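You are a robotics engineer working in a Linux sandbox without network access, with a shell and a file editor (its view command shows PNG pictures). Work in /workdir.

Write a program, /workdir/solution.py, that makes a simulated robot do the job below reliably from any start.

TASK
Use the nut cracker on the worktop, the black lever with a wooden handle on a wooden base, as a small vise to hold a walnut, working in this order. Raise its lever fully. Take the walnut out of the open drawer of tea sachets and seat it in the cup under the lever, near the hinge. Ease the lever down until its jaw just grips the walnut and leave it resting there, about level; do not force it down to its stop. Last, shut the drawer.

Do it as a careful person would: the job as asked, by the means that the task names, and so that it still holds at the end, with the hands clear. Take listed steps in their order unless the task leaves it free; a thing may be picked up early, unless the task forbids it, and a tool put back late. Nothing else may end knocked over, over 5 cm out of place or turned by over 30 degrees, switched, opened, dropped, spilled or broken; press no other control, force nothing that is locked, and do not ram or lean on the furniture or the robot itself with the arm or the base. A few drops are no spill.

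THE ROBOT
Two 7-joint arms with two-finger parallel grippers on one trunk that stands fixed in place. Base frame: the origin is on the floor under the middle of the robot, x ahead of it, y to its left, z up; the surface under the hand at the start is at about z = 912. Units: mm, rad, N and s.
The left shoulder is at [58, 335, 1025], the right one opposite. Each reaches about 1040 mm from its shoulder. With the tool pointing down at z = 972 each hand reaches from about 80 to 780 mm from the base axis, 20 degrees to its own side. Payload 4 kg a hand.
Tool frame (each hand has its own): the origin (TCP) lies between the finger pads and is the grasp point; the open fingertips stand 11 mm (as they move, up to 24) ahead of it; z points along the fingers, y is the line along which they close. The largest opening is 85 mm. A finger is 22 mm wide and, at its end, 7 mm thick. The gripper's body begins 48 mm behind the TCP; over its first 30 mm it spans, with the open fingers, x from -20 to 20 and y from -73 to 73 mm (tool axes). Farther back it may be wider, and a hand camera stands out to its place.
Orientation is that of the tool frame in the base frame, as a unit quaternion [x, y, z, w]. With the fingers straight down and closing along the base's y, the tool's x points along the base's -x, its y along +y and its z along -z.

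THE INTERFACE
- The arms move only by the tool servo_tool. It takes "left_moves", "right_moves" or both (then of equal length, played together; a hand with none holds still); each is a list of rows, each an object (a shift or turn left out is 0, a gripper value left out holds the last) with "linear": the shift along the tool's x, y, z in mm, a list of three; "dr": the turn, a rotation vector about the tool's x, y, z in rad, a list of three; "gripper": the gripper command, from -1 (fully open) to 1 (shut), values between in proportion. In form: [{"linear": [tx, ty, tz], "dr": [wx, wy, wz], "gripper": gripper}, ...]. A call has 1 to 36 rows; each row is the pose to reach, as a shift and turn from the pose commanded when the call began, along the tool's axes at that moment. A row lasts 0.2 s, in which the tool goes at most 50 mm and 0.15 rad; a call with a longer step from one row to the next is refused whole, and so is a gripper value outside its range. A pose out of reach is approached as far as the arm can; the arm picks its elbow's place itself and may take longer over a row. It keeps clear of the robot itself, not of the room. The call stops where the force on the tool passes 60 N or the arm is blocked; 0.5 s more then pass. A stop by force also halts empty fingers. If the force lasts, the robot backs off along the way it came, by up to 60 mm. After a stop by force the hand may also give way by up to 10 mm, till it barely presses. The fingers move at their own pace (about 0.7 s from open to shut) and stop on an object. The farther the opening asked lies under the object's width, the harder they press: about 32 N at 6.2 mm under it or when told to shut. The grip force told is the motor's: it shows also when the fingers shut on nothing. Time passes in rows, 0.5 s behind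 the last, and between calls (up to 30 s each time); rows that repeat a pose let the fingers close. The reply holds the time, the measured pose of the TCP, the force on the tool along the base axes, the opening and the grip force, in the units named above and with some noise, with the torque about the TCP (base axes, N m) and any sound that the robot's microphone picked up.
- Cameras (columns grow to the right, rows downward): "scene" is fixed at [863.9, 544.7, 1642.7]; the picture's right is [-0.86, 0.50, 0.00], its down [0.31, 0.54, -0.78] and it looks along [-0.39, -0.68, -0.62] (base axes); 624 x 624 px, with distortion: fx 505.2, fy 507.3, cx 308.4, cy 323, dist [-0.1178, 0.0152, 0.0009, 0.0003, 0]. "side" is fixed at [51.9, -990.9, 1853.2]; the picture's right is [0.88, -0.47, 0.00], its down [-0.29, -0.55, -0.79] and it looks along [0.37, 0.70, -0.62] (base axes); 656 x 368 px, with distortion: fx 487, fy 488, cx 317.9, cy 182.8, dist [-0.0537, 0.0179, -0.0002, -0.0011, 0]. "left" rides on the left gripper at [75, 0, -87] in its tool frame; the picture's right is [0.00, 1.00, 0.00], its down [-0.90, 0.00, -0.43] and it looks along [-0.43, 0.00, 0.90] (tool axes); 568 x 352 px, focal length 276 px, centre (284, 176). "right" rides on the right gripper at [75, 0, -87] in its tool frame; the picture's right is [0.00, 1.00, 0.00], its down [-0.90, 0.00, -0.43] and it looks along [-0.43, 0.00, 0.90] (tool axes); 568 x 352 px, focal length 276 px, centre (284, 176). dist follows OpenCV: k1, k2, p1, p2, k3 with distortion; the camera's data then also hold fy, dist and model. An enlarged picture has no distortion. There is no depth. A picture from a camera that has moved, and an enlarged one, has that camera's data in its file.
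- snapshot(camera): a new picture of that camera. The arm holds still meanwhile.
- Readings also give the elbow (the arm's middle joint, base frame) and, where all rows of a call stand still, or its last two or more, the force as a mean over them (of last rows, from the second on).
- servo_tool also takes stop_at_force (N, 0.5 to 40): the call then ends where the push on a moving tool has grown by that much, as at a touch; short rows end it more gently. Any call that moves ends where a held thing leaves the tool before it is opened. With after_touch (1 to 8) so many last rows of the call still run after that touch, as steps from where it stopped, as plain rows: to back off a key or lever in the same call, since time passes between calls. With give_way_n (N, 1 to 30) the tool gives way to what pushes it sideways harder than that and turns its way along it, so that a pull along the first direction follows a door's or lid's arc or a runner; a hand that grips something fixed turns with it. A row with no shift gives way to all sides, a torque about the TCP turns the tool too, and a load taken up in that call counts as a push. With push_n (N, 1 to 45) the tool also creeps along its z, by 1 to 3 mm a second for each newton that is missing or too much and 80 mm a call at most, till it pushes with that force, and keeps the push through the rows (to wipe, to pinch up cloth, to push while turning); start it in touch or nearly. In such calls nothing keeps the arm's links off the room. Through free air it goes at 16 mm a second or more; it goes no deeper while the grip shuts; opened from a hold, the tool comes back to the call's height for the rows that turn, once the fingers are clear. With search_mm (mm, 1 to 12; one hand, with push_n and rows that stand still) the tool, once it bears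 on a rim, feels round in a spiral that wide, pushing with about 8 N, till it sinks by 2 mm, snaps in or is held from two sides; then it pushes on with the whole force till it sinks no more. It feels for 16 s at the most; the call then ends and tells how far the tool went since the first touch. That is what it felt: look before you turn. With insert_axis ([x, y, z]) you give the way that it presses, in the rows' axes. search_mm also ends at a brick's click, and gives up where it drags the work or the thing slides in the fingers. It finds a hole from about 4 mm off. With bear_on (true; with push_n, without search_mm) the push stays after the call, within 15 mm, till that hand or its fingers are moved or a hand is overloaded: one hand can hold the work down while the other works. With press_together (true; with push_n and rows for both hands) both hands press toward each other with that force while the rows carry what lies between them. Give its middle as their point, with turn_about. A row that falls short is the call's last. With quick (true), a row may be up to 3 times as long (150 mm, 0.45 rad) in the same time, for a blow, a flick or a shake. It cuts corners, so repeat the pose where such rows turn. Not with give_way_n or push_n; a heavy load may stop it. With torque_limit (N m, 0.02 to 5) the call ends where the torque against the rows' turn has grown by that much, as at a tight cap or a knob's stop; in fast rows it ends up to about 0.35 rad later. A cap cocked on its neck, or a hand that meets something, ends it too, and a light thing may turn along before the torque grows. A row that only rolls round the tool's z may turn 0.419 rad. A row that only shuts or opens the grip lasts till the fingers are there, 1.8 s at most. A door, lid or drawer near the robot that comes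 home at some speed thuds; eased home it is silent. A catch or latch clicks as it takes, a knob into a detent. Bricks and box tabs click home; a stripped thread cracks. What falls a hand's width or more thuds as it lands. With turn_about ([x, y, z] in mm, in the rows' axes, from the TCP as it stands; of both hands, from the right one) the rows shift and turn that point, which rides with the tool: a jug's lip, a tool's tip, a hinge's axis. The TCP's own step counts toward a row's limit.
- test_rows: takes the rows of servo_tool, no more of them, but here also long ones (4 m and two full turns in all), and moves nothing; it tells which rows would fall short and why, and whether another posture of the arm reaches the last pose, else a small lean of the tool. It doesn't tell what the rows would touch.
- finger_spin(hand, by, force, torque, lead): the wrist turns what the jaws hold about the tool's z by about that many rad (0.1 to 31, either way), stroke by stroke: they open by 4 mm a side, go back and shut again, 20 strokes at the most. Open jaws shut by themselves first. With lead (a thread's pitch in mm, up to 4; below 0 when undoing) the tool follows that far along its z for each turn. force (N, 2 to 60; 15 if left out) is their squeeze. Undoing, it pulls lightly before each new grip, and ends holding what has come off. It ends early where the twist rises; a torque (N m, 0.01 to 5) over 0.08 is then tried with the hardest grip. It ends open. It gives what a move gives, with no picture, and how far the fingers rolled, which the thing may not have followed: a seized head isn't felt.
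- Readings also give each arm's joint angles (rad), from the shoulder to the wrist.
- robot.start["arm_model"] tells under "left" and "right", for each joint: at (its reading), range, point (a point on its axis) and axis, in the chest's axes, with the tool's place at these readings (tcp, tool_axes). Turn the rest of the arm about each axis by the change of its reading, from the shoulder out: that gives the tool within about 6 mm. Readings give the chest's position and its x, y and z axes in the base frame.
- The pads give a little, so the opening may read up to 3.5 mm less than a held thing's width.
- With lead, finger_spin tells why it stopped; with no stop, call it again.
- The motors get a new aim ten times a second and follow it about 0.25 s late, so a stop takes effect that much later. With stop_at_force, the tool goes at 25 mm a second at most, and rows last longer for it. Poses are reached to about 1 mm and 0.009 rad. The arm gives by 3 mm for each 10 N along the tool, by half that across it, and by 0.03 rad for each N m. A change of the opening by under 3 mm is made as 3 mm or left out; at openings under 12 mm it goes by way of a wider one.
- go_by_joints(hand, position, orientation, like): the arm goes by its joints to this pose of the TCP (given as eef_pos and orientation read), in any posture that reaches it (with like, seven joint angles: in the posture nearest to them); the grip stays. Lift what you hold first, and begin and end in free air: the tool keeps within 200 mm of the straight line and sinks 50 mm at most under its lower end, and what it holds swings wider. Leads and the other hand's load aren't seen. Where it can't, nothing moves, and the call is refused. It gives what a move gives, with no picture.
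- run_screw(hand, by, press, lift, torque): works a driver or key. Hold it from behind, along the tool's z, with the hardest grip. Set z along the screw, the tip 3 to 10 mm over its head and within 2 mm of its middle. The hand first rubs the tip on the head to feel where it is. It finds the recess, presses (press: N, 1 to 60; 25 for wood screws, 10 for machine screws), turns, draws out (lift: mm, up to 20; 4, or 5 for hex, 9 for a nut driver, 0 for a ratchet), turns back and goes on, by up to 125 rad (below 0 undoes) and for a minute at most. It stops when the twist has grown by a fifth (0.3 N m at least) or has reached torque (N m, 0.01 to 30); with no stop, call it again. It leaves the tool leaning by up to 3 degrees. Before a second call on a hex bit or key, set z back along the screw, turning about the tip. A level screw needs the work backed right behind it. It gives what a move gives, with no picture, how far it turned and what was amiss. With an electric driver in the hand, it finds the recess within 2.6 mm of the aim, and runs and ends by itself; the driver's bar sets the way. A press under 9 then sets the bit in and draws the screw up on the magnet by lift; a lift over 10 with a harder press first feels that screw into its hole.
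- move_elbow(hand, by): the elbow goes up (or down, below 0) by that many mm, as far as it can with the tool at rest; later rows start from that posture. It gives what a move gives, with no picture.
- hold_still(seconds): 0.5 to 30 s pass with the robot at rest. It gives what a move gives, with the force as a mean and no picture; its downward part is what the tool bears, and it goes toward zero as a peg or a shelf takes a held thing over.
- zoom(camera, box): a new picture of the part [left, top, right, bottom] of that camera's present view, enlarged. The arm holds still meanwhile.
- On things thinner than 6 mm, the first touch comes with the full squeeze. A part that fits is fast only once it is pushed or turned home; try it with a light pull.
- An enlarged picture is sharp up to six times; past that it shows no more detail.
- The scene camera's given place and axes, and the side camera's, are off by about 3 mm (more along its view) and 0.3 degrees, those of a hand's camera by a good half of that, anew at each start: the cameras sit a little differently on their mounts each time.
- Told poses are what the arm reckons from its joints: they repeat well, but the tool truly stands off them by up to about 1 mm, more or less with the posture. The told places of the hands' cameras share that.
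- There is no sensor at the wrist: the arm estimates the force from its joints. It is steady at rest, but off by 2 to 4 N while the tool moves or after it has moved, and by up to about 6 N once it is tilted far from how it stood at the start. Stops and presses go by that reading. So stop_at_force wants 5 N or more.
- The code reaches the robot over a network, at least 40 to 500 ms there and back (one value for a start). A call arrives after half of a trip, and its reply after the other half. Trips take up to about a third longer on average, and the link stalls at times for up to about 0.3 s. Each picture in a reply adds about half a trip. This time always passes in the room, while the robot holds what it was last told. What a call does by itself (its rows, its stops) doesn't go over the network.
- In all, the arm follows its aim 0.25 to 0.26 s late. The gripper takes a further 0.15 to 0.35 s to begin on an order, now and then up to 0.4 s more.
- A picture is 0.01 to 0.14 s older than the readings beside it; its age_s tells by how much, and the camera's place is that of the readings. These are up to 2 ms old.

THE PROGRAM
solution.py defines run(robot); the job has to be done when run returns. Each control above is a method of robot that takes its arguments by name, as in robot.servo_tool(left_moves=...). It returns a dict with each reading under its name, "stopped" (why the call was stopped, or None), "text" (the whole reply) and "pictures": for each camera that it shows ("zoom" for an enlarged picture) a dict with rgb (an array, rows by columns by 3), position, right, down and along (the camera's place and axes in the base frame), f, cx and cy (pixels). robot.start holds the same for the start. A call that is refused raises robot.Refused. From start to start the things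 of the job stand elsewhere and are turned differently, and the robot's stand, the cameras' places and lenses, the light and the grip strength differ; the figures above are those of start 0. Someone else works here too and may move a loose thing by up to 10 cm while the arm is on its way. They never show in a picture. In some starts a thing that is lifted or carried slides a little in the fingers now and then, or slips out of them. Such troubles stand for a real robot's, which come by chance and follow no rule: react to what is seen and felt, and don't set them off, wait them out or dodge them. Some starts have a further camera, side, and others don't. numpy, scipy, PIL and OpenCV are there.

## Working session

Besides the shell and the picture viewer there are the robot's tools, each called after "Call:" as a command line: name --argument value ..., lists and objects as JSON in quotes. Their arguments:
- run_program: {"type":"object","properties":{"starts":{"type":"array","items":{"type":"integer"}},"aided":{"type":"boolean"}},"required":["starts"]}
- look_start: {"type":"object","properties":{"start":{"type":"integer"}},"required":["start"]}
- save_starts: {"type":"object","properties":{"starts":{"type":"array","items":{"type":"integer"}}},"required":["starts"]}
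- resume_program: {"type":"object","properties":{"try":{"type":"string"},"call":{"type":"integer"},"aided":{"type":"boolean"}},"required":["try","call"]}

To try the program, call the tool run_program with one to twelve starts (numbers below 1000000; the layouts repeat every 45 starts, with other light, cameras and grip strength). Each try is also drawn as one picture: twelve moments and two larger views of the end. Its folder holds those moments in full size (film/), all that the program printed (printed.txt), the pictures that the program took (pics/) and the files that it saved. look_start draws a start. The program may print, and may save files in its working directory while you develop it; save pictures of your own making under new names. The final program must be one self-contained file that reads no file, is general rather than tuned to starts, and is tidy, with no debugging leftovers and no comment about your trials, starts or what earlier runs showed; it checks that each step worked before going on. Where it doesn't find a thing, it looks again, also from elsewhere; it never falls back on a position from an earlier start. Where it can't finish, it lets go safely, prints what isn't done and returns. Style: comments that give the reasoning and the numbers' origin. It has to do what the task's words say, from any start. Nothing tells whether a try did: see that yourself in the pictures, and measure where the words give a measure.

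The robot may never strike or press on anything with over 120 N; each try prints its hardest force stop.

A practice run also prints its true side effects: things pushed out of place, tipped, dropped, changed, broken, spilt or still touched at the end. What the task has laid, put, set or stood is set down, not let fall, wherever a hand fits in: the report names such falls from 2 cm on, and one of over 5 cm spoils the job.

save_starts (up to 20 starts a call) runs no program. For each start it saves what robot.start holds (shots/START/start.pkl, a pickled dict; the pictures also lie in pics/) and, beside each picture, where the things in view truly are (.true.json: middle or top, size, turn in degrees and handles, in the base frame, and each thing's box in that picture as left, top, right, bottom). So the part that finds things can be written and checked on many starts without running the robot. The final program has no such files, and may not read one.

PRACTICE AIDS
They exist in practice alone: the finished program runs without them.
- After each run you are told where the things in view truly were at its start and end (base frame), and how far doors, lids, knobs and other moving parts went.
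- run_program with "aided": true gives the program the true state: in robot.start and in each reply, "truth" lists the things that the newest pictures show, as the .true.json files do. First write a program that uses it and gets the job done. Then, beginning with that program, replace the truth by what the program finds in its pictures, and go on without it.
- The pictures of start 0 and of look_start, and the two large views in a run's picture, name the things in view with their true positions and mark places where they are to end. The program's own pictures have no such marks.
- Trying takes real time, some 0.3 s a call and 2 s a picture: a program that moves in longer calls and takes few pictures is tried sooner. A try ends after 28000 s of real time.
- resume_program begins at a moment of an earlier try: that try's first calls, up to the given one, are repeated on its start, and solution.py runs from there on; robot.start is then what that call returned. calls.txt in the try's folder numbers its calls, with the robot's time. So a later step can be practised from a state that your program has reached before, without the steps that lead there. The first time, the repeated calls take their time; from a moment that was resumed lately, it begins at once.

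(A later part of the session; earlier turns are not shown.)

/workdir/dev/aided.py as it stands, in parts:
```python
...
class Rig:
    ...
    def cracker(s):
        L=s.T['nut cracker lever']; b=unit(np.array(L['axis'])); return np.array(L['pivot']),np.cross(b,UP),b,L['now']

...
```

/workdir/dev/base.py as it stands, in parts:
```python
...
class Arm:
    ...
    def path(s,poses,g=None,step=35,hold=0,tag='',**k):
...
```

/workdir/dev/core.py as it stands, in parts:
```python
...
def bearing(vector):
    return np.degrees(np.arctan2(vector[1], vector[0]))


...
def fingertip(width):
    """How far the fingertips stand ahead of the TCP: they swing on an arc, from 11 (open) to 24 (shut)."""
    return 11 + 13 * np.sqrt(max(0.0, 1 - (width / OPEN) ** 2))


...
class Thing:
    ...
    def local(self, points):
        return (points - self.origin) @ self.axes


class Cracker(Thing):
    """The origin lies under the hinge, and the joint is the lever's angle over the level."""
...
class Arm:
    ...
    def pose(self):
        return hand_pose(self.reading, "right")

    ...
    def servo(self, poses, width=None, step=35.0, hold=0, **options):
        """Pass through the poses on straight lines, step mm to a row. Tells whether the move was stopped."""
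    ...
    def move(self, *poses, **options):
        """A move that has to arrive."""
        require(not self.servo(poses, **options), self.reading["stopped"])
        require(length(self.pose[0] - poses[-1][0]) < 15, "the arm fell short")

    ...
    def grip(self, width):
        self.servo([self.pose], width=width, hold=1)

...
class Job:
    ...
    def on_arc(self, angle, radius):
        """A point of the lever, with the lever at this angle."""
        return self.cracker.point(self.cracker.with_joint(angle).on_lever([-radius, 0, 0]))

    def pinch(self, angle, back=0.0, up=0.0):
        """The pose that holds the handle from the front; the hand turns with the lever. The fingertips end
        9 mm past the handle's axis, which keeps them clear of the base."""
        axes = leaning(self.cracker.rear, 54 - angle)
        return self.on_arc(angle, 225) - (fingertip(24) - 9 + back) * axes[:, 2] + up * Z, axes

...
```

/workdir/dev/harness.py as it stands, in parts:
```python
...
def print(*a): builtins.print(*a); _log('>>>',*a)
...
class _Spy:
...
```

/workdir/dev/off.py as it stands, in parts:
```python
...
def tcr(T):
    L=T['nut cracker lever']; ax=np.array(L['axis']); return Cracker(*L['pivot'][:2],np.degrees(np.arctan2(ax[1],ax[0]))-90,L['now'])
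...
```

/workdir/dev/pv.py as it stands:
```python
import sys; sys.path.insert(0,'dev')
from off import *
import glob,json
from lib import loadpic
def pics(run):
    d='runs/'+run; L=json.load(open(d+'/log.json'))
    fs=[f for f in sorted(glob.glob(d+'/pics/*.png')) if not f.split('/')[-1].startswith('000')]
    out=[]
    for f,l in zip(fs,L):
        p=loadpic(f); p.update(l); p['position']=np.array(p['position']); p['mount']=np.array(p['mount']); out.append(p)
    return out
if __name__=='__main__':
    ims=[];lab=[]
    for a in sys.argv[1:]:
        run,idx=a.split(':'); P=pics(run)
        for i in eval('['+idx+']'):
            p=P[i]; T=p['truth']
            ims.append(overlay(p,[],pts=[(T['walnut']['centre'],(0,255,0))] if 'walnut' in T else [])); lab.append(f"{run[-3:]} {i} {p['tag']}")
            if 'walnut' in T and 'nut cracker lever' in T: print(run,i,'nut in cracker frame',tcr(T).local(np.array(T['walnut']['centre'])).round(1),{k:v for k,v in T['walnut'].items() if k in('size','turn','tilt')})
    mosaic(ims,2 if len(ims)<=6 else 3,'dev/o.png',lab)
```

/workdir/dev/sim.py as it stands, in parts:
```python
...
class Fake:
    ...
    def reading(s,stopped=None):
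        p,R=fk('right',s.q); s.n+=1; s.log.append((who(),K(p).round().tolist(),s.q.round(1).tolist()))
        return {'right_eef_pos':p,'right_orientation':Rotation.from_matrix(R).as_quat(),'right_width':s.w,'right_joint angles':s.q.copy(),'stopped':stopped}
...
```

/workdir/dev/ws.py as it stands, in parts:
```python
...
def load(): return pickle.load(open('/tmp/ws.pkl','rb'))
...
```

Call:
run_program --starts '[112,121,107,104,110,127,128,129]' --aided true

```text
start 112: the program ran to its end; ended at 314 s after 140 calls; force stops 0; side effects: none; picture: runs/015_start112/film.png
truly, at the start (base frame, mm): nut cracker lever middle [637.0, -354.0, 961.0], turned to -6.0 degrees (shut -6.0, open 80.0); walnut middle [705.0, 152.0, 766.0], turned 140.0 degrees; nut cracker cup top [701.0, -418.0, 935.0], turned -135.0 degrees; toaster drawer middle [705.0, 138.0, 771.0], slid to 250.0 (shut 0.0, open 340.0)
truly, at the end (base frame, mm): nut cracker lever middle [637.0, -355.0, 974.0], turned to -0.3 degrees (shut -6.0, open 80.0); walnut middle [699.0, -419.0, 951.0], turned 115.0 degrees; nut cracker cup top [701.0, -420.0, 935.0], turned -135.0 degrees; toaster drawer middle [882.0, -38.0, 771.0], slid to -0.0 (shut 0.0, open 340.0); tea sachet middle [756.0, -14.0, 749.0], turned -132.0 degrees; tea sachet middle [808.0, 37.0, 749.0], turned -135.0 degrees; tea sachet middle [857.0, 88.0, 749.0], turned -134.0 degrees; dishwasher heavy button middle [459.0, -183.0, 806.0], slid to -0.0 (shut 0.0, open 2.0); tea sachet middle [813.0, -72.0, 749.0], turned -131.0 degrees; dishwasher normal button middle [431.0, -211.0, 806.0], slid to -0.0 (shut 0.0, open 2.0)
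truly, parts that move: nut cracker lever turns from -6 (shut) to 80 (open) degrees: -6 at the start, -6 to 80 on the way, -0.3 at the end; toaster drawer slides from 0 (shut) to 340 (open) mm: 250 at the start, -0 to 250 on the way, -0 at the end; dishwasher quick button slides from 0 (shut) to 2 (open) mm: -0 at the start, -0 to -0 on the way, -0 at the end; dishwasher cancel button slides from 0 (shut) to 2 (open) mm: -0 at the start, -0 to -0 on the way, -0 at the end; dishwasher normal button slides from 0 (shut) to 2 (open) mm: -0 at the start, -0 to -0 on the way, -0 at the end; dishwasher heavy button slides from 0 (shut) to 2 (open) mm: -0 at the start, -0 to -0 on the way, -0 at the end; dishwasher start button slides from 0 (shut) to 2 (open) mm: -0 at the start, -0 to -0 on the way, -0 at the end; browning dial turns from 0 (shut) to 180 (open) degrees: 90 at the start, 90 to 90 on the way, 90 at the end
Done: the lever rests on the walnut at -0.6 degrees, and the drawer is shut.

start 121: the program ran to its end; ended at 323 s after 146 calls; force stops 0; side effects: none; picture: runs/015_start121/film.png
truly, at the start (base frame, mm): nut cracker lever middle [595.0, -236.0, 961.0], turned to -6.0 degrees (shut -6.0, open 80.0); walnut middle [767.0, 185.0, 765.0], turned 65.0 degrees; nut cracker cup top [659.0, -300.0, 935.0], turned -135.0 degrees; toaster drawer middle [705.0, 138.0, 771.0], slid to 250.0 (shut 0.0, open 340.0)
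truly, at the end (base frame, mm): nut cracker lever middle [595.0, -234.0, 974.0], turned to -0.4 degrees (shut -6.0, open 80.0); walnut middle [664.0, -295.0, 951.0], turned -17.0 degrees; nut cracker cup top [660.0, -299.0, 935.0], turned -135.0 degrees; toaster drawer middle [882.0, -38.0, 771.0], slid to -0.0 (shut 0.0, open 340.0); tea sachet middle [762.0, -20.0, 749.0], turned -132.0 degrees; tea sachet middle [814.0, 30.0, 749.0], turned -135.0 degrees; tea sachet middle [863.0, 82.0, 749.0], turned -134.0 degrees; dishwasher heavy button middle [459.0, -183.0, 806.0], slid to -0.0 (shut 0.0, open 2.0); dishwasher normal button middle [431.0, -211.0, 806.0], slid to -0.0 (shut 0.0, open 2.0)
truly, parts that move: nut cracker lever turns from -6 (shut) to 80 (open) degrees: -6 at the start, -6 to 80 on the way, -0.4 at the end; toaster drawer slides from 0 (shut) to 340 (open) mm: 250 at the start, -0 to 250 on the way, -0 at the end; dishwasher quick button slides from 0 (shut) to 2 (open) mm: -0 at the start, -0 to -0 on the way, -0 at the end; dishwasher normal button slides from 0 (shut) to 2 (open) mm: -0 at the start, -0 to -0 on the way, -0 at the end; dishwasher heavy button slides from 0 (shut) to 2 (open) mm: -0 at the start, -0 to -0 on the way, -0 at the end; dishwasher cancel button slides from 0 (shut) to 2 (open) mm: -0 at the start, -0 to -0 on the way, -0 at the end; dishwasher start button slides from 0 (shut) to 2 (open) mm: -0 at the start, -0 to -0 on the way, -0 at the end; browning dial turns from 0 (shut) to 180 (open) degrees: 90 at the start, 90 to 90 on the way, 90 at the end
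Done: the lever rests on the walnut at -0.5 degrees, and the drawer is shut.

start 107: the program ran to its end; ended at 327 s after 142 calls; force stops 0; side effects: none; picture: runs/015_start107/film.png
truly, at the start (base frame, mm): nut cracker lever middle [666.0, -383.0, 961.0], turned to -6.0 degrees (shut -6.0, open 80.0); walnut middle [687.0, 170.0, 766.0], turned -79.0 degrees; nut cracker cup top [730.0, -447.0, 935.0], turned -135.0 degrees; toaster drawer middle [705.0, 138.0, 771.0], slid to 250.0 (shut 0.0, open 340.0)
truly, at the end (base frame, mm): nut cracker lever middle [666.0, -383.0, 974.0], turned to -0.5 degrees (shut -6.0, open 80.0); walnut middle [736.0, -454.0, 951.0], turned -121.0 degrees; nut cracker cup top [730.0, -448.0, 935.0], turned -135.0 degrees; toaster drawer middle [882.0, -38.0, 771.0], slid to -0.0 (shut 0.0, open 340.0); tea sachet middle [763.0, -20.0, 749.0], turned -132.0 degrees; tea sachet middle [816.0, 29.0, 749.0], turned -135.0 degrees; tea sachet middle [864.0, 81.0, 749.0], turned -134.0 degrees
truly, parts that move: nut cracker lever turns from -6 (shut) to 80 (open) degrees: -6 at the start, -6 to 80 on the way, -0.5 at the end; toaster drawer slides from 0 (shut) to 340 (open) mm: 250 at the start, -0 to 250 on the way, -0 at the end; dishwasher cancel button slides from 0 (shut) to 2 (open) mm: -0 at the start, -0 to -0 on the way, -0 at the end; dishwasher quick button slides from 0 (shut) to 2 (open) mm: -0 at the start, -0 to -0 on the way, -0 at the end; dishwasher normal button slides from 0 (shut) to 2 (open) mm: -0 at the start, -0 to -0 on the way, -0 at the end; dishwasher start button slides from 0 (shut) to 2 (open) mm: -0 at the start, -0 to -0 on the way, -0 at the end; dishwasher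 heavy button slides from 0 (shut) to 2 (open) mm: -0 at the start, -0 to -0 on the way, -0 at the end; toaster cancel button slides from 0 (shut) to 2 (open) mm: -0 at the start, -0 to -0 on the way, -0 at the end
Done: the lever rests on the walnut at -0.6 degrees, and the drawer is shut.

start 104: the program ran to its end; ended at 291 s after 141 calls; force stops 0; side effects: none; picture: runs/015_start104/film.png
truly, at the start (base frame, mm): nut cracker lever middle [593.0, -310.0, 961.0], turned to -6.0 degrees (shut -6.0, open 80.0); walnut middle [739.0, 156.0, 765.0], turned -141.0 degrees; nut cracker cup top [657.0, -374.0, 935.0], turned -135.0 degrees; toaster drawer middle [705.0, 138.0, 771.0], slid to 250.0 (shut 0.0, open 340.0)
truly, at the end (base frame, mm): nut cracker lever middle [594.0, -310.0, 967.0], turned to -3.5 degrees (shut -6.0, open 80.0); walnut middle [658.0, -382.0, 950.0], turned -169.0 degrees; nut cracker cup top [659.0, -374.0, 935.0], turned -135.0 degrees; toaster drawer middle [882.0, -38.0, 771.0], slid to -0.0 (shut 0.0, open 340.0); tea sachet middle [755.0, -13.0, 749.0], turned -132.0 degrees; tea sachet middle [806.0, 38.0, 749.0], turned -135.0 degrees; tea sachet middle [855.0, 90.0, 749.0], turned -134.0 degrees; dishwasher heavy button middle [459.0, -183.0, 806.0], slid to -0.0 (shut 0.0, open 2.0); tea sachet middle [811.0, -71.0, 749.0], turned -131.0 degrees
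truly, parts that move: nut cracker lever turns from -6 (shut) to 80 (open) degrees: -6 at the start, -6 to 80 on the way, -3.5 at the end; toaster drawer slides from 0 (shut) to 340 (open) mm: 250 at the start, -0 to 250 on the way, -0 at the end; dishwasher quick button slides from 0 (shut) to 2 (open) mm: -0 at the start, -0 to -0 on the way, -0 at the end; dishwasher normal button slides from 0 (shut) to 2 (open) mm: -0 at the start, -0 to -0 on the way, -0 at the end; dishwasher heavy button slides from 0 (shut) to 2 (open) mm: -0 at the start, -0 to -0 on the way, -0 at the end; dishwasher cancel button slides from 0 (shut) to 2 (open) mm: -0 at the start, -0 to -0 on the way, -0 at the end; dishwasher start button slides from 0 (shut) to 2 (open) mm: -0 at the start, -0 to -0 on the way, -0 at the end; browning dial turns from 0 (shut) to 180 (open) degrees: 90 at the start, 90 to 90 on the way, 90 at the end
Done: the lever rests on the walnut at -4.0 degrees, and the drawer is shut.

start 110: the program ran to its end; ended at 319 s after 146 calls; force stops 0; side effects: none; picture: runs/015_start110/film.png
truly, at the start (base frame, mm): nut cracker lever middle [536.0, -253.0, 961.0], turned to -6.0 degrees (shut -6.0, open 80.0); walnut middle [785.0, 170.0, 766.0], turned 178.0 degrees; nut cracker cup top [600.0, -317.0, 935.0], turned -135.0 degrees; toaster drawer middle [705.0, 138.0, 771.0], slid to 250.0 (shut 0.0, open 340.0); nut cracker middle [550.0, -267.0, 950.0], turned -135.0 degrees
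truly, at the end (base frame, mm): nut cracker lever middle [535.0, -252.0, 974.0], turned to -0.3 degrees (shut -6.0, open 80.0); walnut middle [596.0, -316.0, 951.0], turned 117.0 degrees; nut cracker cup top [600.0, -316.0, 935.0], turned -135.0 degrees; toaster drawer middle [882.0, -38.0, 771.0], slid to -0.0 (shut 0.0, open 340.0); tea sachet middle [766.0, -23.0, 749.0], turned -132.0 degrees; tea sachet middle [815.0, 30.0, 749.0], turned -135.0 degrees; tea sachet middle [864.0, 81.0, 749.0], turned -134.0 degrees; tea sachet middle [819.0, -79.0, 749.0], turned -131.0 degrees
truly, parts that move: nut cracker lever turns from -6 (shut) to 80 (open) degrees: -6 at the start, -6 to 80 on the way, -0.3 at the end; toaster drawer slides from 0 (shut) to 340 (open) mm: 250 at the start, -0 to 250 on the way, -0 at the end; dishwasher normal button slides from 0 (shut) to 2 (open) mm: -0 at the start, -0 to -0 on the way, -0 at the end; dishwasher quick button slides from 0 (shut) to 2 (open) mm: -0 at the start, -0 to -0 on the way, -0 at the end; dishwasher heavy button slides from 0 (shut) to 2 (open) mm: -0 at the start, -0 to -0 on the way, -0 at the end; dishwasher cancel button slides from 0 (shut) to 2 (open) mm: -0 at the start, -0 to -0 on the way, -0 at the end; dishwasher start button slides from 0 (shut) to 2 (open) mm: -0 at the start, -0 to -0 on the way, -0 at the end; browning dial turns from 0 (shut) to 180 (open) degrees: 90 at the start, 90 to 90 on the way, 90 at the end
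Done: the lever rests on the walnut at -0.5 degrees, and the drawer is shut.

start 127: the program ran to its end; ended at 319 s after 141 calls; force stops 0; side effects: none; picture: runs/015_start127/film.png
truly, at the start (base frame, mm): nut cracker lever middle [596.0, -383.0, 961.0], turned to -6.0 degrees (shut -6.0, open 80.0); walnut middle [763.0, 134.0, 766.0], turned -38.0 degrees; nut cracker cup top [660.0, -447.0, 935.0], turned -135.0 degrees; toaster drawer middle [705.0, 68.0, 771.0], slid to 250.0 (shut 0.0, open 340.0); tea sachet middle [576.0, 96.0, 749.0], turned -132.0 degrees; tea sachet middle [627.0, 147.0, 749.0], turned -135.0 degrees; tea sachet middle [676.0, 199.0, 749.0], turned -134.0 degrees; tea sachet middle [632.0, 38.0, 749.0], turned -131.0 degrees
truly, at the end (base frame, mm): nut cracker lever middle [597.0, -383.0, 974.0], turned to -0.4 degrees (shut -6.0, open 80.0); walnut middle [664.0, -450.0, 951.0], turned -117.0 degrees; nut cracker cup top [662.0, -448.0, 935.0], turned -135.0 degrees; toaster drawer middle [882.0, -109.0, 771.0], slid to -0.0 (shut 0.0, open 340.0); tea sachet middle [759.0, -87.0, 749.0], turned -132.0 degrees; tea sachet middle [810.0, -36.0, 749.0], turned -135.0 degrees; tea sachet middle [859.0, 16.0, 749.0], turned -134.0 degrees; tea sachet middle [815.0, -145.0, 749.0], turned -131.0 degrees
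truly, parts that move: nut cracker lever turns from -6 (shut) to 80 (open) degrees: -6 at the start, -6 to 80 on the way, -0.4 at the end; toaster drawer slides from 0 (shut) to 340 (open) mm: 250 at the start, -0 to 250 on the way, -0 at the end; dishwasher quick button slides from 0 (shut) to 2 (open) mm: -0 at the start, -0 to -0 on the way, -0 at the end; dishwasher normal button slides from 0 (shut) to 2 (open) mm: -0 at the start, -0 to -0 on the way, -0 at the end; dishwasher heavy button slides from 0 (shut) to 2 (open) mm: -0 at the start, -0 to -0 on the way, -0 at the end; dishwasher cancel button slides from 0 (shut) to 2 (open) mm: -0 at the start, -0 to -0 on the way, -0 at the end; dishwasher start button slides from 0 (shut) to 2 (open) mm: -0 at the start, -0 to -0 on the way, -0 at the end; toaster cancel button slides from 0 (shut) to 2 (open) mm: -0 at the start, -0 to -0 on the way, -0 at the end
Done: the lever rests on the walnut at -0.5 degrees, and the drawer is shut.

start 128: the program ran to its end; ended at 374 s after 144 calls; force stops 0; side effects: none; picture: runs/015_start128/film.png
truly, at the start (base frame, mm): nut cracker lever middle [516.0, -315.0, 961.0], turned to -6.0 degrees (shut -6.0, open 80.0); walnut middle [738.0, 188.0, 766.0], turned 76.0 degrees; nut cracker cup top [580.0, -379.0, 935.0], turned -135.0 degrees; toaster drawer middle [705.0, 138.0, 771.0], slid to 250.0 (shut 0.0, open 340.0); nut cracker middle [530.0, -329.0, 950.0], turned -135.0 degrees
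truly, at the end (base frame, mm): nut cracker lever middle [516.0, -315.0, 974.0], turned to -0.3 degrees (shut -6.0, open 80.0); walnut middle [576.0, -378.0, 951.0], turned 17.0 degrees; nut cracker cup top [580.0, -380.0, 935.0], turned -135.0 degrees; toaster drawer middle [882.0, -38.0, 771.0], slid to -0.0 (shut 0.0, open 340.0); tea sachet middle [758.0, -15.0, 749.0], turned -132.0 degrees; tea sachet middle [809.0, 36.0, 749.0], turned -135.0 degrees; tea sachet middle [858.0, 87.0, 749.0], turned -134.0 degrees; tea sachet middle [814.0, -73.0, 749.0], turned -131.0 degrees
truly, parts that move: nut cracker lever turns from -6 (shut) to 80 (open) degrees: -6 at the start, -6 to 80 on the way, -0.3 at the end; toaster drawer slides from 0 (shut) to 340 (open) mm: 250 at the start, -0 to 250 on the way, -0 at the end; dishwasher quick button slides from 0 (shut) to 2 (open) mm: -0 at the start, -0 to -0 on the way, -0 at the end; dishwasher normal button slides from 0 (shut) to 2 (open) mm: -0 at the start, -0 to -0 on the way, -0 at the end; dishwasher cancel button slides from 0 (shut) to 2 (open) mm: -0 at the start, -0 to -0 on the way, -0 at the end; dishwasher heavy button slides from 0 (shut) to 2 (open) mm: -0 at the start, -0 to -0 on the way, -0 at the end; dishwasher start button slides from 0 (shut) to 2 (open) mm: -0 at the start, -0 to -0 on the way, -0 at the end; browning dial turns from 0 (shut) to 180 (open) degrees: 90 at the start, 90 to 90 on the way, 90 at the end
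Done: the lever rests on the walnut at -0.7 degrees, and the drawer is shut.

start 129: the program ran to its end; ended at 312 s after 148 calls; force stops 0; side effects: none; picture: runs/015_start129/film.png
truly, at the start (base frame, mm): nut cracker lever middle [500.0, -330.0, 961.0], turned to -6.0 degrees (shut -6.0, open 80.0); walnut middle [646.0, 149.0, 766.0], turned 56.0 degrees; nut cracker cup top [564.0, -395.0, 935.0], turned -135.0 degrees; toaster drawer middle [670.0, 103.0, 771.0], slid to 250.0 (shut 0.0, open 340.0); tea sachet middle [540.0, 131.0, 749.0], turned -132.0 degrees; tea sachet middle [592.0, 182.0, 749.0], turned -135.0 degrees; nut cracker middle [514.0, -345.0, 950.0], turned -135.0 degrees; tea sachet middle [641.0, 234.0, 749.0], turned -134.0 degrees; tea sachet middle [597.0, 73.0, 749.0], turned -131.0 degrees; tea sachet middle [650.0, 125.0, 749.0], turned -132.0 degrees; tea sachet middle [700.0, 174.0, 749.0], turned -137.0 degrees
truly, at the end (base frame, mm): nut cracker lever middle [503.0, -331.0, 974.0], turned to -0.3 degrees (shut -6.0, open 80.0); walnut middle [570.0, -397.0, 951.0], turned -30.0 degrees; nut cracker cup top [568.0, -395.0, 935.0], turned -135.0 degrees; toaster drawer middle [847.0, -74.0, 771.0], slid to -0.0 (shut 0.0, open 340.0); tea sachet middle [724.0, -52.0, 749.0], turned -132.0 degrees; tea sachet middle [775.0, -1.0, 749.0], turned -135.0 degrees; tea sachet middle [824.0, 51.0, 749.0], turned -134.0 degrees; tea sachet middle [780.0, -110.0, 749.0], turned -131.0 degrees
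truly, parts that move: nut cracker lever turns from -6 (shut) to 80 (open) degrees: -6 at the start, -6 to 80 on the way, -0.3 at the end; toaster drawer slides from 0 (shut) to 340 (open) mm: 250 at the start, -0 to 250 on the way, -0 at the end; dishwasher quick button slides from 0 (shut) to 2 (open) mm: -0 at the start, -0 to -0 on the way, -0 at the end; dishwasher normal button slides from 0 (shut) to 2 (open) mm: -0 at the start, -0 to -0 on the way, -0 at the end; dishwasher cancel button slides from 0 (shut) to 2 (open) mm: -0 at the start, -0 to -0 on the way, -0 at the end; dishwasher heavy button slides from 0 (shut) to 2 (open) mm: -0 at the start, -0 to -0 on the way, -0 at the end; dishwasher start button slides from 0 (shut) to 2 (open) mm: -0 at the start, -0 to -0 on the way, -0 at the end; browning dial turns from 0 (shut) to 180 (open) degrees: 90 at the start, 90 to 90 on the way, 90 at the end
Done: the lever rests on the walnut at -0.2 degrees, and the drawer is shut.
```

```bash
cd /workdir; python3 dev/sm.py 015; cat dev/t8.py; python3 dev/t8.py 015_start104 015_start121 015_start107 2>&1 | cut -c1-400; grep "feel_for\|lower_lever t\|leave_handle t" runs/015_start104/out.txt runs/015_start129/out.txt | cut -d: -f2- | cut -c1-130
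```

```text
== 015_start104 minsup 0.80 minsure 0.44 ['Done:t -4.0']
      pic9 check_hold<bring_walnut: nut 565 311 967 sure0.44 err 1.8 0.5 1.5
== 015_start107 minsup 0.77 minsure 0.36 ['Done:t -0.6']
      pic9 check_hold<bring_walnut: nut 564 311 969 sure0.36 err -0.9 0.5 0.6
== 015_start110 minsup 0.84 minsure 0.37 ['Done:t -0.5']
      pic8 see_walnut<pick_walnut: nut 437 677 767 sure0.64 err 2.1 1.7 1.3
      pic9 check_hold<bring_walnut: nut 562 313 967 sure0.37 err 1.5 4.2 0.0
      pic15 confirm_cracker<take_handle: locate NONE nut cracker
== 015_start112 minsup 0.80 minsure 0.32 ['Done:t -0.6']
      pic9 check_hold<bring_walnut: nut 561 308 968 sure0.32 err 1.5 0.5 0.7
== 015_start121 minsup 0.75 minsure 0.44 ['Done:t -0.5']
      pic9 check_hold<bring_walnut: nut 563 366 966 sure0.44 err -2.4 1.1 1.9
      pic15 confirm_cracker<take_handle: nut cracker 717 258 h-44.4 j30.0 sup0.75 err -6.1 3.2 h0.6 j-0.1 (true 30.1)
== 015_start127 minsup 0.82 minsure 0.45 ['Done:t -0.5']
      pic8 see_walnut<pick_walnut: nut 442 633 767 sure0.68 err -2.8 -0.9 1.3
      pic9 check_hold<bring_walnut: nut 616 262 968 sure0.45 err 0.1 0.6 2.3
== 015_start128 minsup 0.81 minsure 0.53 ['Done:t -0.7']
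      pic8 see_walnut<pick_walnut: nut 391 653 767 sure0.68 err 2.3 -2.0 0.6
      pic9 check_hold<bring_walnut: nut 562 249 968 sure0.53 err -1.1 -2.3 -0.2
      pic15 confirm_cracker<take_handle: locate NONE nut cracker
== 015_start129 minsup 0.75 minsure 0.43 ['Done:t -0.2']
      pic9 check_hold<bring_walnut: nut 564 232 967 sure0.43 err -0.3 -0.9 -0.4
      pic15 confirm_cracker<take_handle: nut cracker 722 124 h-44.6 j30.8 sup0.75 err -2.3 2.8 h0.4 j0.1 (true 30.7)
import sys; sys.path.insert(0,'dev')
from pv import *
print('initial tilts',{i:truth(i)['walnut'].get('tilt') for i in range(45) if truth(i)['walnut'].get('tilt')})
for d in sorted(sum([glob.glob('runs/'+a+'*') for a in sys.argv[1:]],[])):
    try: L=json.load(open(d+'/log.json'))
    except: continue
    s=''; last=None
    for l in L:
        T=l['truth']
        if 'walnut' in T and 'walnut' in l['seen']:
            w=T['walnut']; k=(w.get('tilt'),)
            if 'see_walnut' in l['tag'] and 'set_in_cup' in l['tag']: s+=f" |cup {tcr(T).local(np.array(w['centre'])).round()[:2]} t{w.get('tilt')}"; last=k
            elif 'check_hold' in l['tag']:
                R=np.array(l['pose'][1]); s+=f" |hand t{w.get('tilt')} w{l['width']} ax{(w['yaw']-bearing(R[:,1])+90)%180-90:.0f}"; last=k
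            elif k!=last: s+=f" t{w.get('tilt')}"; last=k
    print(d[5:],int(d.split('start')[1])%45,s,'lever',L[-1]['truth']['nut cracker lever']['now'])
initial tilts {3: 15, 14: 22, 31: 19, 36: 12, 40: 14, 42: 11}
015_start104 14  t22 |hand t22 w32.4 ax-42 t0 |cup [-49.   4.] t0 t77 lever -3.5
015_start107 17  t0 |hand t5 w32.9 ax23 t27 |cup [-35.  -0.] t27 t44 lever -0.5
015_start121 31  t19 |hand t15 w31.7 ax-55 t14 t0 |cup [-44.   6.] t0 lever -0.4
se raise_lever.leave_handle t60 p[573 201 1101] F[-2 2 1] w50.5 q[0.6 0.3 0.3 1.4 0.3 1.2 -1.2]  
se raise_lever.leave_handle t61 p[545 100 1151] F[1 1 2] w50.5 q[0.6 0.0 0.3 1.6 0.4 1.3 -1.1]  
se lower_lever t197 p[541 201 1016] F[-0 2 3] w24.0 q[0.7 0.3 0.1 1.9 0.9 1.0 -2.0]  
se lower_lever.feel_for_walnut t205 p[538 200 979] F[0 2 6] w24.0 q[0.9 0.5 0.1 2.0 1.2 1.0 -2.3]  
se lower_lever.feel_for_walnut t209 p[538 201 965] F[-1 3 5] w24.0 q[0.9 0.5 0.1 2.0 1.2 1.1 -2.5] stopped in row 16 (right hand):
se lower_lever t210 p[538 201 969] F[-1 3 1] w24.0 q[0.9 0.5 0.1 2.0 1.2 1.0 -2.4]  
se lower_lever.feel_for_walnut t212 p[538 201 966] F[-2 3 5] w24.0 q[0.9 0.5 0.1 2.0 1.2 1.1 -2.5] stopped in row 8 (right hand): 
se lower_lever.leave_handle t214 p[538 201 966] F[-1 3 2] w50.5 q[0.9 0.5 0.1 2.0 1.2 1.1 -2.5]  
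se lower_lever.leave_handle t215 p[490 100 1000] F[-1 2 1] w50.5 q[1.0 0.3 0.1 2.3 1.1 1.2 -2.5]  
se raise_lever.leave_handle t65 p[521 121 1101] F[0 0 1] w50.4 q[0.6 0.1 0.2 1.7 0.4 1.2 -1.3]  
se raise_lever.leave_handle t67 p[493 21 1151] F[-2 2 0] w50.4 q[0.6 -0.2 0.2 1.8 0.4 1.4 -1.3]  
se lower_lever t218 p[490 123 1017] F[-1 0 3] w24.0 q[0.7 0.2 -0.1 2.1 0.9 1.1 -2.2]  
se lower_lever.feel_for_walnut t225 p[485 122 979] F[-2 0 7] w24.0 q[0.8 0.4 -0.1 2.2 1.1 1.2 -2.5]  
se lower_lever.feel_for_walnut t227 p[485 122 978] F[-2 0 6] w24.0 q[0.8 0.4 -0.1 2.2 1.1 1.2 -2.6] stopped in row 6 (right hand):
se lower_lever t228 p[486 122 981] F[-1 -0 1] w24.0 q[0.8 0.3 -0.1 2.2 1.1 1.2 -2.5]  
se lower_lever.feel_for_walnut t231 p[485 122 978] F[-2 0 3] w24.0 q[0.8 0.4 -0.1 2.2 1.1 1.2 -2.6] stopped in row 9 (right hand):
se lower_lever.leave_handle t232 p[485 122 976] F[-2 0 0] w50.4 q[0.8 0.4 -0.1 2.2 1.2 1.2 -2.6]  
se lower_lever.leave_handle t234 p[439 22 1015] F[-1 1 0] w50.4 q[1.0 0.1 -0.2 2.4 0.9 1.3 -2.6]  
```

View /workdir/runs/015_start104/film.png

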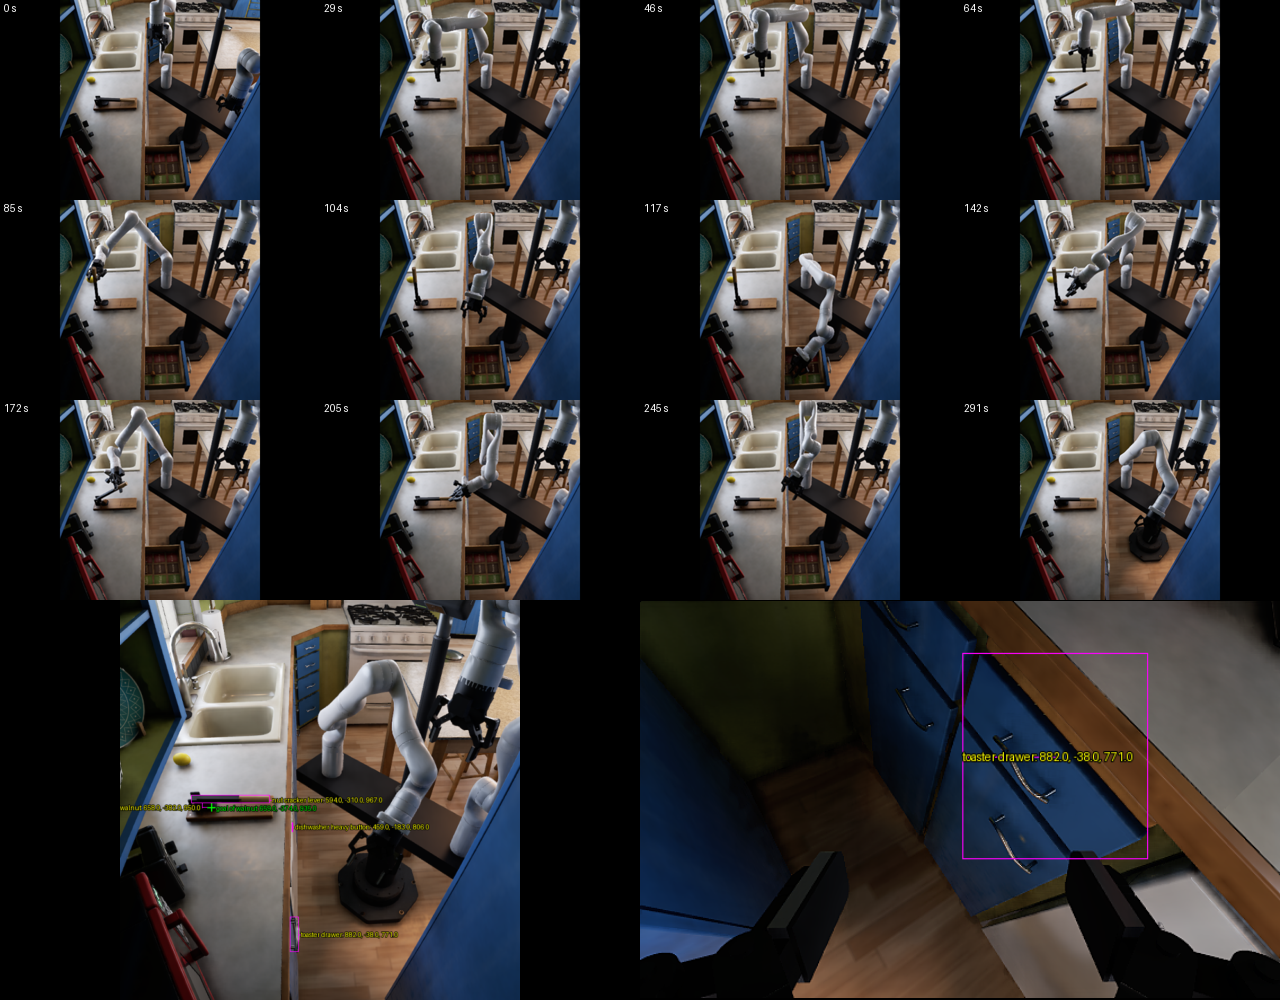

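```bash
cd /workdir; grep -v "^    \|^>>>" runs/015_start104/out.txt | grep -n "lower_lever" | sed -n 20,34p | cut -c1-110; sed -n 98,106p runs/015_start104/calls.txt | cut -c1-150
cat dev/core.py dev/harness.py > solution.py; cat >> solution.py <<'EOF'
def run(robot):
    spy=_Spy(robot); job=Job(spy); arm=job.arm
    job.cracker=Cracker(0,0,-45,8)
    p,a=arm.pose; h=p+(fingertip(24)-9)*a[:,2]; o=h-job.cracker.on_arc(8,225); job.cracker=Cracker(*o[:2],bearing(np.cross(Z,a[:,1])),8)
    def tell(tag):
        r=robot.snapshot(camera='scene'); T={t['name']:t for t in r['truth']}
        print(tag,'lever',T['nut cracker lever']['now'],'nut',T.get('walnut',{}).get('tilt'),T.get('walnut',{}).get('centre'),'F',arm.reading['right_wrist_force'][2],'z',arm.pose[0][2])
    print(job.cracker.state); tell('start')
    last=8
    for ang in (2,1,0.5,0,-0.3,-0.6,-0.9,-1.2,-1.5,-1.8,-2.1):
        arm.servo(map(job.pinch,np.linspace(last,ang,int((last-ang)/0.27)+2)[1:]),hold=3); last=ang; tell(ang)
    arm.grip(50); tell('open'); robot.hold_still(seconds=20); tell('later')
EOF
```

```text
98 185.1 s go_by_joints
99 187.3 s go_by_joints
100 187.3 s snapshot
101 189.0 s servo_tool
102 191.2 s servo_tool
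103 193.2 s servo_tool
104 197.2 s servo_tool
105 204.9 s servo_tool
106 208.7 s servo_tool
```

Call:
resume_program --try "015_start104" --call 104 --aided true

```text
start 104: the program crashed; ended at 197 s after 0 calls; force stops 0; side effects: nut lever is still touched; picture: runs/016_start104/film.png
truly, at the start (base frame, mm): nut cracker lever middle [593.0, -310.0, 961.0], turned to -6.0 degrees (shut -6.0, open 80.0); walnut middle [739.0, 156.0, 765.0], turned -141.0 degrees; nut cracker cup top [657.0, -374.0, 935.0], turned -135.0 degrees; toaster drawer middle [705.0, 138.0, 771.0], slid to 250.0 (shut 0.0, open 340.0)
truly, at the end (base frame, mm): nut cracker lever middle [596.0, -311.0, 993.0], turned to 7.8 degrees (shut -6.0, open 80.0); walnut middle [659.0, -384.0, 952.0], turned -176.0 degrees; nut cracker cup top [659.0, -374.0, 935.0], turned -135.0 degrees; toaster drawer middle [705.0, 138.0, 771.0], slid to 250.0 (shut 0.0, open 340.0); nut cracker middle [609.0, -325.0, 950.0], turned -135.0 degrees; dishwasher heavy button middle [459.0, -183.0, 806.0], slid to -0.0 (shut 0.0, open 2.0); browning dial middle [871.0, -209.0, 954.0], turned to 90.0 degrees (shut 0.0, open 180.0); tea sachet middle [690.0, 53.0, 749.0], turned -138.0 degrees; toaster lever middle [969.0, -235.0, 1029.0], slid to -0.0 (shut 0.0, open 62.0)
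truly, parts that move: nut cracker lever turns from -6 (shut) to 80 (open) degrees: -6 at the start, -6 to 80 on the way, 7.8 at the end; toaster drawer slides from 0 (shut) to 340 (open) mm: 250 at the start, 250 to 250 on the way, 250 at the end; dishwasher quick button slides from 0 (shut) to 2 (open) mm: -0 at the start, -0 to -0 on the way, -0 at the end; dishwasher normal button slides from 0 (shut) to 2 (open) mm: -0 at the start, -0 to -0 on the way, -0 at the end; dishwasher heavy button slides from 0 (shut) to 2 (open) mm: -0 at the start, -0 to -0 on the way, -0 at the end; dishwasher cancel button slides from 0 (shut) to 2 (open) mm: -0 at the start, -0 to -0 on the way, -0 at the end; dishwasher start button slides from 0 (shut) to 2 (open) mm: -0 at the start, -0 to -0 on the way, -0 at the end; browning dial turns from 0 (shut) to 180 (open) degrees: 90 at the start, 90 to 90 on the way, 90 at the end
Traceback (most recent call last):
  File "solution.py", line 1084, in run
    p,a=arm.pose; h=p+(fingertip(24)-9)*a[:,2]; o=h-job.cracker.on_arc(8,225); job.cracker=Cracker(*o[:2],bearing(np.cross(Z,a[:,1])),8)
                                                    ^^^^^^^^^^^^^^^^^^
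AttributeError: 'Cracker' object has no attribute 'on_arc'
```

```bash
cd /workdir; cat > dev/t9.py <<'EOF'
import sys; sys.path.insert(0,'dev')
from pv import *
for d in sorted(sum([glob.glob('runs/'+a+'*') for a in sys.argv[1:]],[])):
    try: L=json.load(open(d+'/log.json'))
    except: continue
    s=''; on=False; last=None
    for i,l in enumerate(L):
        T=l['truth']; on|='set_in_cup' in l['tag'] and 'confirm' in l['tag']
        if on and 'walnut' in l['seen'] and 'nut cracker lever' in l['seen']:
            w=T['walnut']; k='%.0f,%.0f,%.0f'%tuple(tcr(T).local(np.array(w['centre'])))+f" t{w.get('tilt')} y{w['yaw']:.0f}"
            s+=f" |{i} L{T['nut cracker lever']['now']:.0f} {k}"
    print(d[5:],s)
EOF
python3 dev/t9.py 015 013_start104
```

```text
013_start104  |11 L80 -37,-7,40 t63 y-169 |12 L80 -37,-7,40 t63 y-169 |13 L80 -37,-7,40 t63 y-169 |14 L80 -37,-7,40 t63 y-169 |15 L80 -37,-7,40 t63 y-169 |16 L28 -37,-7,40 t63 y-169 |17 L28 -37,-7,40 t63 y-169 |18 L-4 -40,-5,38 t77 y-162 |19 L-4 -40,-5,38 t77 y-162 |20 L-4 -40,-5,38 t77 y-162
015_start104  |11 L80 -49,4,39 t0 y178 |12 L80 -49,4,39 t0 y178 |13 L80 -49,4,39 t0 y178 |14 L30 -49,4,39 t0 y178 |15 L30 -49,4,39 t0 y178 |16 L-4 -40,-6,38 t77 y-169 |17 L-4 -40,-6,38 t77 y-169 |18 L-4 -40,-6,38 t77 y-169
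015_start107  |11 L80 -35,-0,41 t27 y-122 |12 L80 -35,-0,41 t27 y-122 |13 L80 -35,-0,41 t27 y-122 |14 L30 -35,-0,41 t27 y-122 |15 L30 -35,-0,41 t27 y-122 |16 L-0 -35,-0,39 t44 y-121 |17 L-0 -35,-0,39 t44 y-121 |18 L-0 -35,-0,39 t44 y-121
015_start110  |11 L80 -47,-2,39 t0 y118 |12 L80 -47,-2,39 t0 y118 |13 L80 -47,-2,39 t0 y118 |14 L30 -47,-2,39 t0 y118 |15 L30 -47,-2,39 t0 y118 |16 L-0 -47,-2,39 t1 y117 |17 L-0 -47,-2,39 t1 y117 |18 L-0 -47,-2,39 t1 y117
015_start112  |11 L80 -46,-1,39 t0 y115 |12 L80 -46,-1,39 t0 y115 |13 L80 -46,-1,39 t0 y115 |14 L30 -46,-1,39 t0 y115 |15 L30 -46,-1,39 t0 y115 |16 L-0 -47,-0,39 t1 y115 |17 L-0 -47,-0,39 t1 y115 |18 L-0 -47,-0,39 t1 y115
015_start121  |11 L80 -44,6,39 t0 y-16 |12 L80 -44,6,39 t0 y-16 |13 L80 -44,6,39 t0 y-16 |14 L30 -44,6,39 t0 y-16 |15 L30 -44,6,39 t0 y-16 |16 L-0 -44,6,39 t0 y-17 |17 L-0 -44,6,39 t0 y-17 |18 L-0 -44,6,39 t0 y-17
015_start127  |11 L80 -42,1,39 t0 y-116 |12 L80 -42,1,39 t0 y-116 |13 L80 -42,1,39 t0 y-116 |14 L30 -42,1,39 t0 y-116 |15 L30 -42,1,39 t0 y-116 |16 L-0 -41,-0,39 t0 y-117 |17 L-0 -41,-0,39 t0 y-117 |18 L-0 -41,-0,39 t0 y-117
015_start128  |11 L80 -49,-1,39 t0 y16 |12 L80 -49,-1,39 t0 y16 |13 L80 -49,-1,39 t0 y16 |14 L30 -49,-1,39 t0 y16 |15 L30 -49,-1,39 t0 y16 |16 L-0 -48,-1,39 t1 y17 |17 L-0 -48,-1,39 t1 y17 |18 L-0 -48,-1,39 t1 y17
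015_start129  |11 L80 -40,1,39 t0 y-30 |12 L80 -40,1,39 t0 y-30 |13 L80 -40,1,39 t0 y-30 |14 L31 -40,1,39 t0 y-30 |15 L31 -40,1,39 t0 y-30 |16 L-0 -41,-0,39 t1 y-30 |17 L-0 -41,-0,39 t1 y-30 |18 L-0 -41,-0,39 t1 y-30
```

```bash
cd /workdir; cat dev/core.py dev/harness.py > solution.py; cat >> solution.py <<'EOF'
def run(robot):
    r=robot.hold_still(seconds=0.5); r['pictures']={}; robot.start=r
    job=Job(robot); arm=job.arm
    def tell(tag):
        r=robot.snapshot(camera='scene'); T={t['name']:t for t in r['truth']}; L=T['nut cracker lever']
        c=Cracker(*L['pivot'][:2],bearing(L['axis'])-90,L['now']); w=T.get('walnut')
        print(tag,'L',L['now'],'nut',w and (w.get('tilt'),c.local(np.array(w['centre'])).round().tolist()),'F',arm.reading['right_wrist_force'][2]); return c
    job.cracker=tell('start'); angle=job.cracker.joint
    arm.move(job.pinch(angle,70,30),width=50,hold=3); arm.move(job.pinch(angle,35),job.pinch(angle),step=15); arm.grip(19); tell('pinched')
    arm.move(*map(job.pinch,np.linspace(angle,8,16)[1:]),hold=2); tell('8')
    last=8
    for ang in (2,1,0,-0.5,-1,-1.5):
        arm.servo(map(job.pinch,np.linspace(last,ang,int((last-ang)/0.27)+2)[1:]),hold=3); last=ang; tell(ang)
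    arm.grip(50); tell('open'); robot.hold_still(seconds=20); tell('later')
EOF
```

```text
(no output)
```

Call:
resume_program --try "015_start104" --call 100 --aided true

```text
start 104: the program ran to its end; ended at 237 s after 24 calls; force stops 0; side effects: none; picture: runs/017_start104/film.png
truly, at the start (base frame, mm): nut cracker lever middle [593.0, -310.0, 961.0], turned to -6.0 degrees (shut -6.0, open 80.0); walnut middle [739.0, 156.0, 765.0], turned -141.0 degrees; nut cracker cup top [657.0, -374.0, 935.0], turned -135.0 degrees; toaster drawer middle [705.0, 138.0, 771.0], slid to 250.0 (shut 0.0, open 340.0)
truly, at the end (base frame, mm): nut cracker lever middle [594.0, -311.0, 974.0], turned to -0.3 degrees (shut -6.0, open 80.0); walnut middle [658.0, -370.0, 951.0], turned 178.0 degrees; nut cracker cup top [659.0, -375.0, 935.0], turned -135.0 degrees; toaster drawer middle [705.0, 138.0, 771.0], slid to 250.0 (shut 0.0, open 340.0); nut cracker middle [609.0, -325.0, 950.0], turned -135.0 degrees; dishwasher heavy button middle [459.0, -183.0, 806.0], slid to -0.0 (shut 0.0, open 2.0); browning dial middle [871.0, -209.0, 954.0], turned to 90.0 degrees (shut 0.0, open 180.0); tea sachet middle [690.0, 53.0, 749.0], turned -138.0 degrees; tea sachet middle [632.0, 109.0, 749.0], turned -131.0 degrees; small pull-out board middle [916.0, -72.0, 858.0], slid to 0.0 (shut 0.0, open 300.0)
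truly, parts that move: nut cracker lever turns from -6 (shut) to 80 (open) degrees: -6 at the start, -6 to 80 on the way, -0.3 at the end; toaster drawer slides from 0 (shut) to 340 (open) mm: 250 at the start, 250 to 250 on the way, 250 at the end; dishwasher quick button slides from 0 (shut) to 2 (open) mm: -0 at the start, -0 to -0 on the way, -0 at the end; dishwasher normal button slides from 0 (shut) to 2 (open) mm: -0 at the start, -0 to -0 on the way, -0 at the end; dishwasher heavy button slides from 0 (shut) to 2 (open) mm: -0 at the start, -0 to -0 on the way, -0 at the end; dishwasher cancel button slides from 0 (shut) to 2 (open) mm: -0 at the start, -0 to -0 on the way, -0 at the end; dishwasher start button slides from 0 (shut) to 2 (open) mm: -0 at the start, -0 to -0 on the way, -0 at the end; browning dial turns from 0 (shut) to 180 (open) degrees: 90 at the start, 90 to 90 on the way, 90 at the end
start L 30.3 nut (0, [-49.0, 4.0, 39.0]) F 1.5
pinched L 30.3 nut (0, [-49.0, 4.0, 39.0]) F 1.5
8 L 8.1 nut (0, [-48.0, 3.0, 39.0]) F 2.6
2 L 2.0 nut (0, [-48.0, 3.0, 39.0]) F 0.6
1 L 1.3 nut (0, [-48.0, 3.0, 39.0]) F 1.9
0 L 0.2 nut (0, [-48.0, 3.0, 39.0]) F 1.5
-0.5 L -0.3 nut (0, [-48.0, 3.0, 39.0]) F 3.0
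-1 L -0.6 nut (0, [-48.0, 3.0, 39.0]) F 5.3
-1.5 L -0.9 nut (0, [-48.0, 3.0, 39.0]) F 7.5
open L -0.3 nut (0, [-48.0, 3.0, 39.0]) F 1.0
later L -0.3 nut (0, [-48.0, 3.0, 39.0]) F 1.0
```

```bash
cd /workdir; for d in runs/015_*; do echo -n "${d:14}: "; grep -A1 "^  pic.*\(see_cracker\|take_handle\)" $d/out.txt | grep -v "^--" | paste - - | awk '{ if ($0 ~ /take_handle/) printf "TOP"; s=$0; sub(/.*err /,"",s); sub(/ \(true.*/,"",s); if ($0 ~ /NONE/) s="none"; printf "[%s] ", s}'; echo; done; python3 dev/pv.py 015_start104:2,15 015_start121:15 015_start110:15
```

```text
104: [0.1 1.3 h0.0 j-0.5] TOP[0.7 1.6 h0.4 j-0.5] [0.2 1.7 h0.5 j-0.1] [0.4 2.1 h0.4 j-0.1] [0.2 1.9 h0.4 j-0.1] [0.2 2.0 h0.4 j-0.1] TOP[0.0 2.5 h0.5 j-0.1] [-0.1 1.8 h0.3 j-0.5] 
107: [-0.1 0.5 h-0.1 j-0.1] TOP[0.2 -0.4 h0.0 j-0.1] [-0.3 0.2 h0.2 j0.1] [-0.1 0.8 h0.1 j0.1] [0.4 0.8 h0.1 j-0.1] [-0.2 1.3 h0.2 j0.1] TOP[0.1 1.0 h0.3 j0.1] [-0.1 1.0 h0.1 j-0.1] 
110: [-1.4 -0.4 h-0.5 j-0.4] TOP[0.8 -0.7 h0.2 j-0.4] [-1.1 -0.8 h-0.5 j-0.1] [-0.4 -0.4 h-0.3 j0.3] [-0.6 -0.5 h-0.3 j0.3] [-0.4 -0.5 h-0.5 j-0.1] TOP[none] [-1.2 -0.7 h-0.6 j-0.2] 
112: [0.1 -0.7 h-0.3 j-0.4] TOP[1.3 0.0 h0.1 j-0.4] [0.4 0.3 h0.2 j-0.1] [0.3 -0.8 h-0.0 j-0.0] [0.3 -0.6 h0.0 j-0.0] [0.4 -0.9 h-0.1 j0.0] TOP[0.5 -0.5 h-0.2 j0.0] [0.0 0.1 h-0.1 j-0.3] 
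121: [-0.7 2.1 h0.3 j-0.3] TOP[-3.4 3.4 h0.6 j-0.3] [-1.4 1.6 h0.5 j0.1] [-0.9 1.3 h0.3 j-0.0] [-1.1 1.6 h0.3 j0.0] [-1.1 1.9 h0.3 j-0.1] TOP[-6.1 3.2 h0.6 j-0.1] [-0.5 2.3 h0.5 j-0.1] 
127: [-0.3 1.1 h0.0 j-0.2] TOP[0.5 1.5 h0.3 j-0.2] [-0.5 1.5 h0.5 j0.1] [-0.0 1.3 h0.3 j-0.0] [0.4 1.4 h0.3 j-0.1] [-0.2 1.9 h0.5 j0.1] TOP[0.2 1.1 h0.1 j0.1] [0.1 0.8 h0.0 j-0.1] 
128: [0.3 -1.3 h-0.5 j-0.3] TOP[-2.2 -1.5 h-0.0 j-0.3] [0.1 -1.4 h-0.2 j0.0] [0.3 -0.8 h-0.3 j0.2] [0.3 -0.8 h-0.1 j0.1] [0.4 -0.6 h-0.2 j0.0] TOP[none] [0.5 -0.9 h-0.4 j-0.4] 
129: [0.5 3.0 h0.3 j0.1] TOP[-0.7 3.5 h0.5 j0.1] [0.6 2.7 h0.5 j0.2] [0.6 2.8 h-0.0 j-0.1] [0.8 3.1 h-0.1 j-0.1] [0.7 3.5 h0.4 j0.1] TOP[-2.3 2.8 h0.4 j0.1] [1.0 2.4 h0.4 j0.1] 
015_start104 2 nut in cracker frame [-360.6  432.7 -147. ] {'size': [36.0, 31.0, 31.0], 'tilt': 22}
015_start104 15 nut in cracker frame [-48.8   3.5  39. ] {'size': [36.0, 31.0, 31.0], 'tilt': 0}
015_start121 15 nut in cracker frame [-43.8   5.7  39. ] {'size': [36.0, 31.0, 31.0], 'tilt': 0}
015_start110 15 nut in cracker frame [-47.4  -1.8  39. ] {'size': [36.0, 31.0, 31.0], 'tilt': 0}
```

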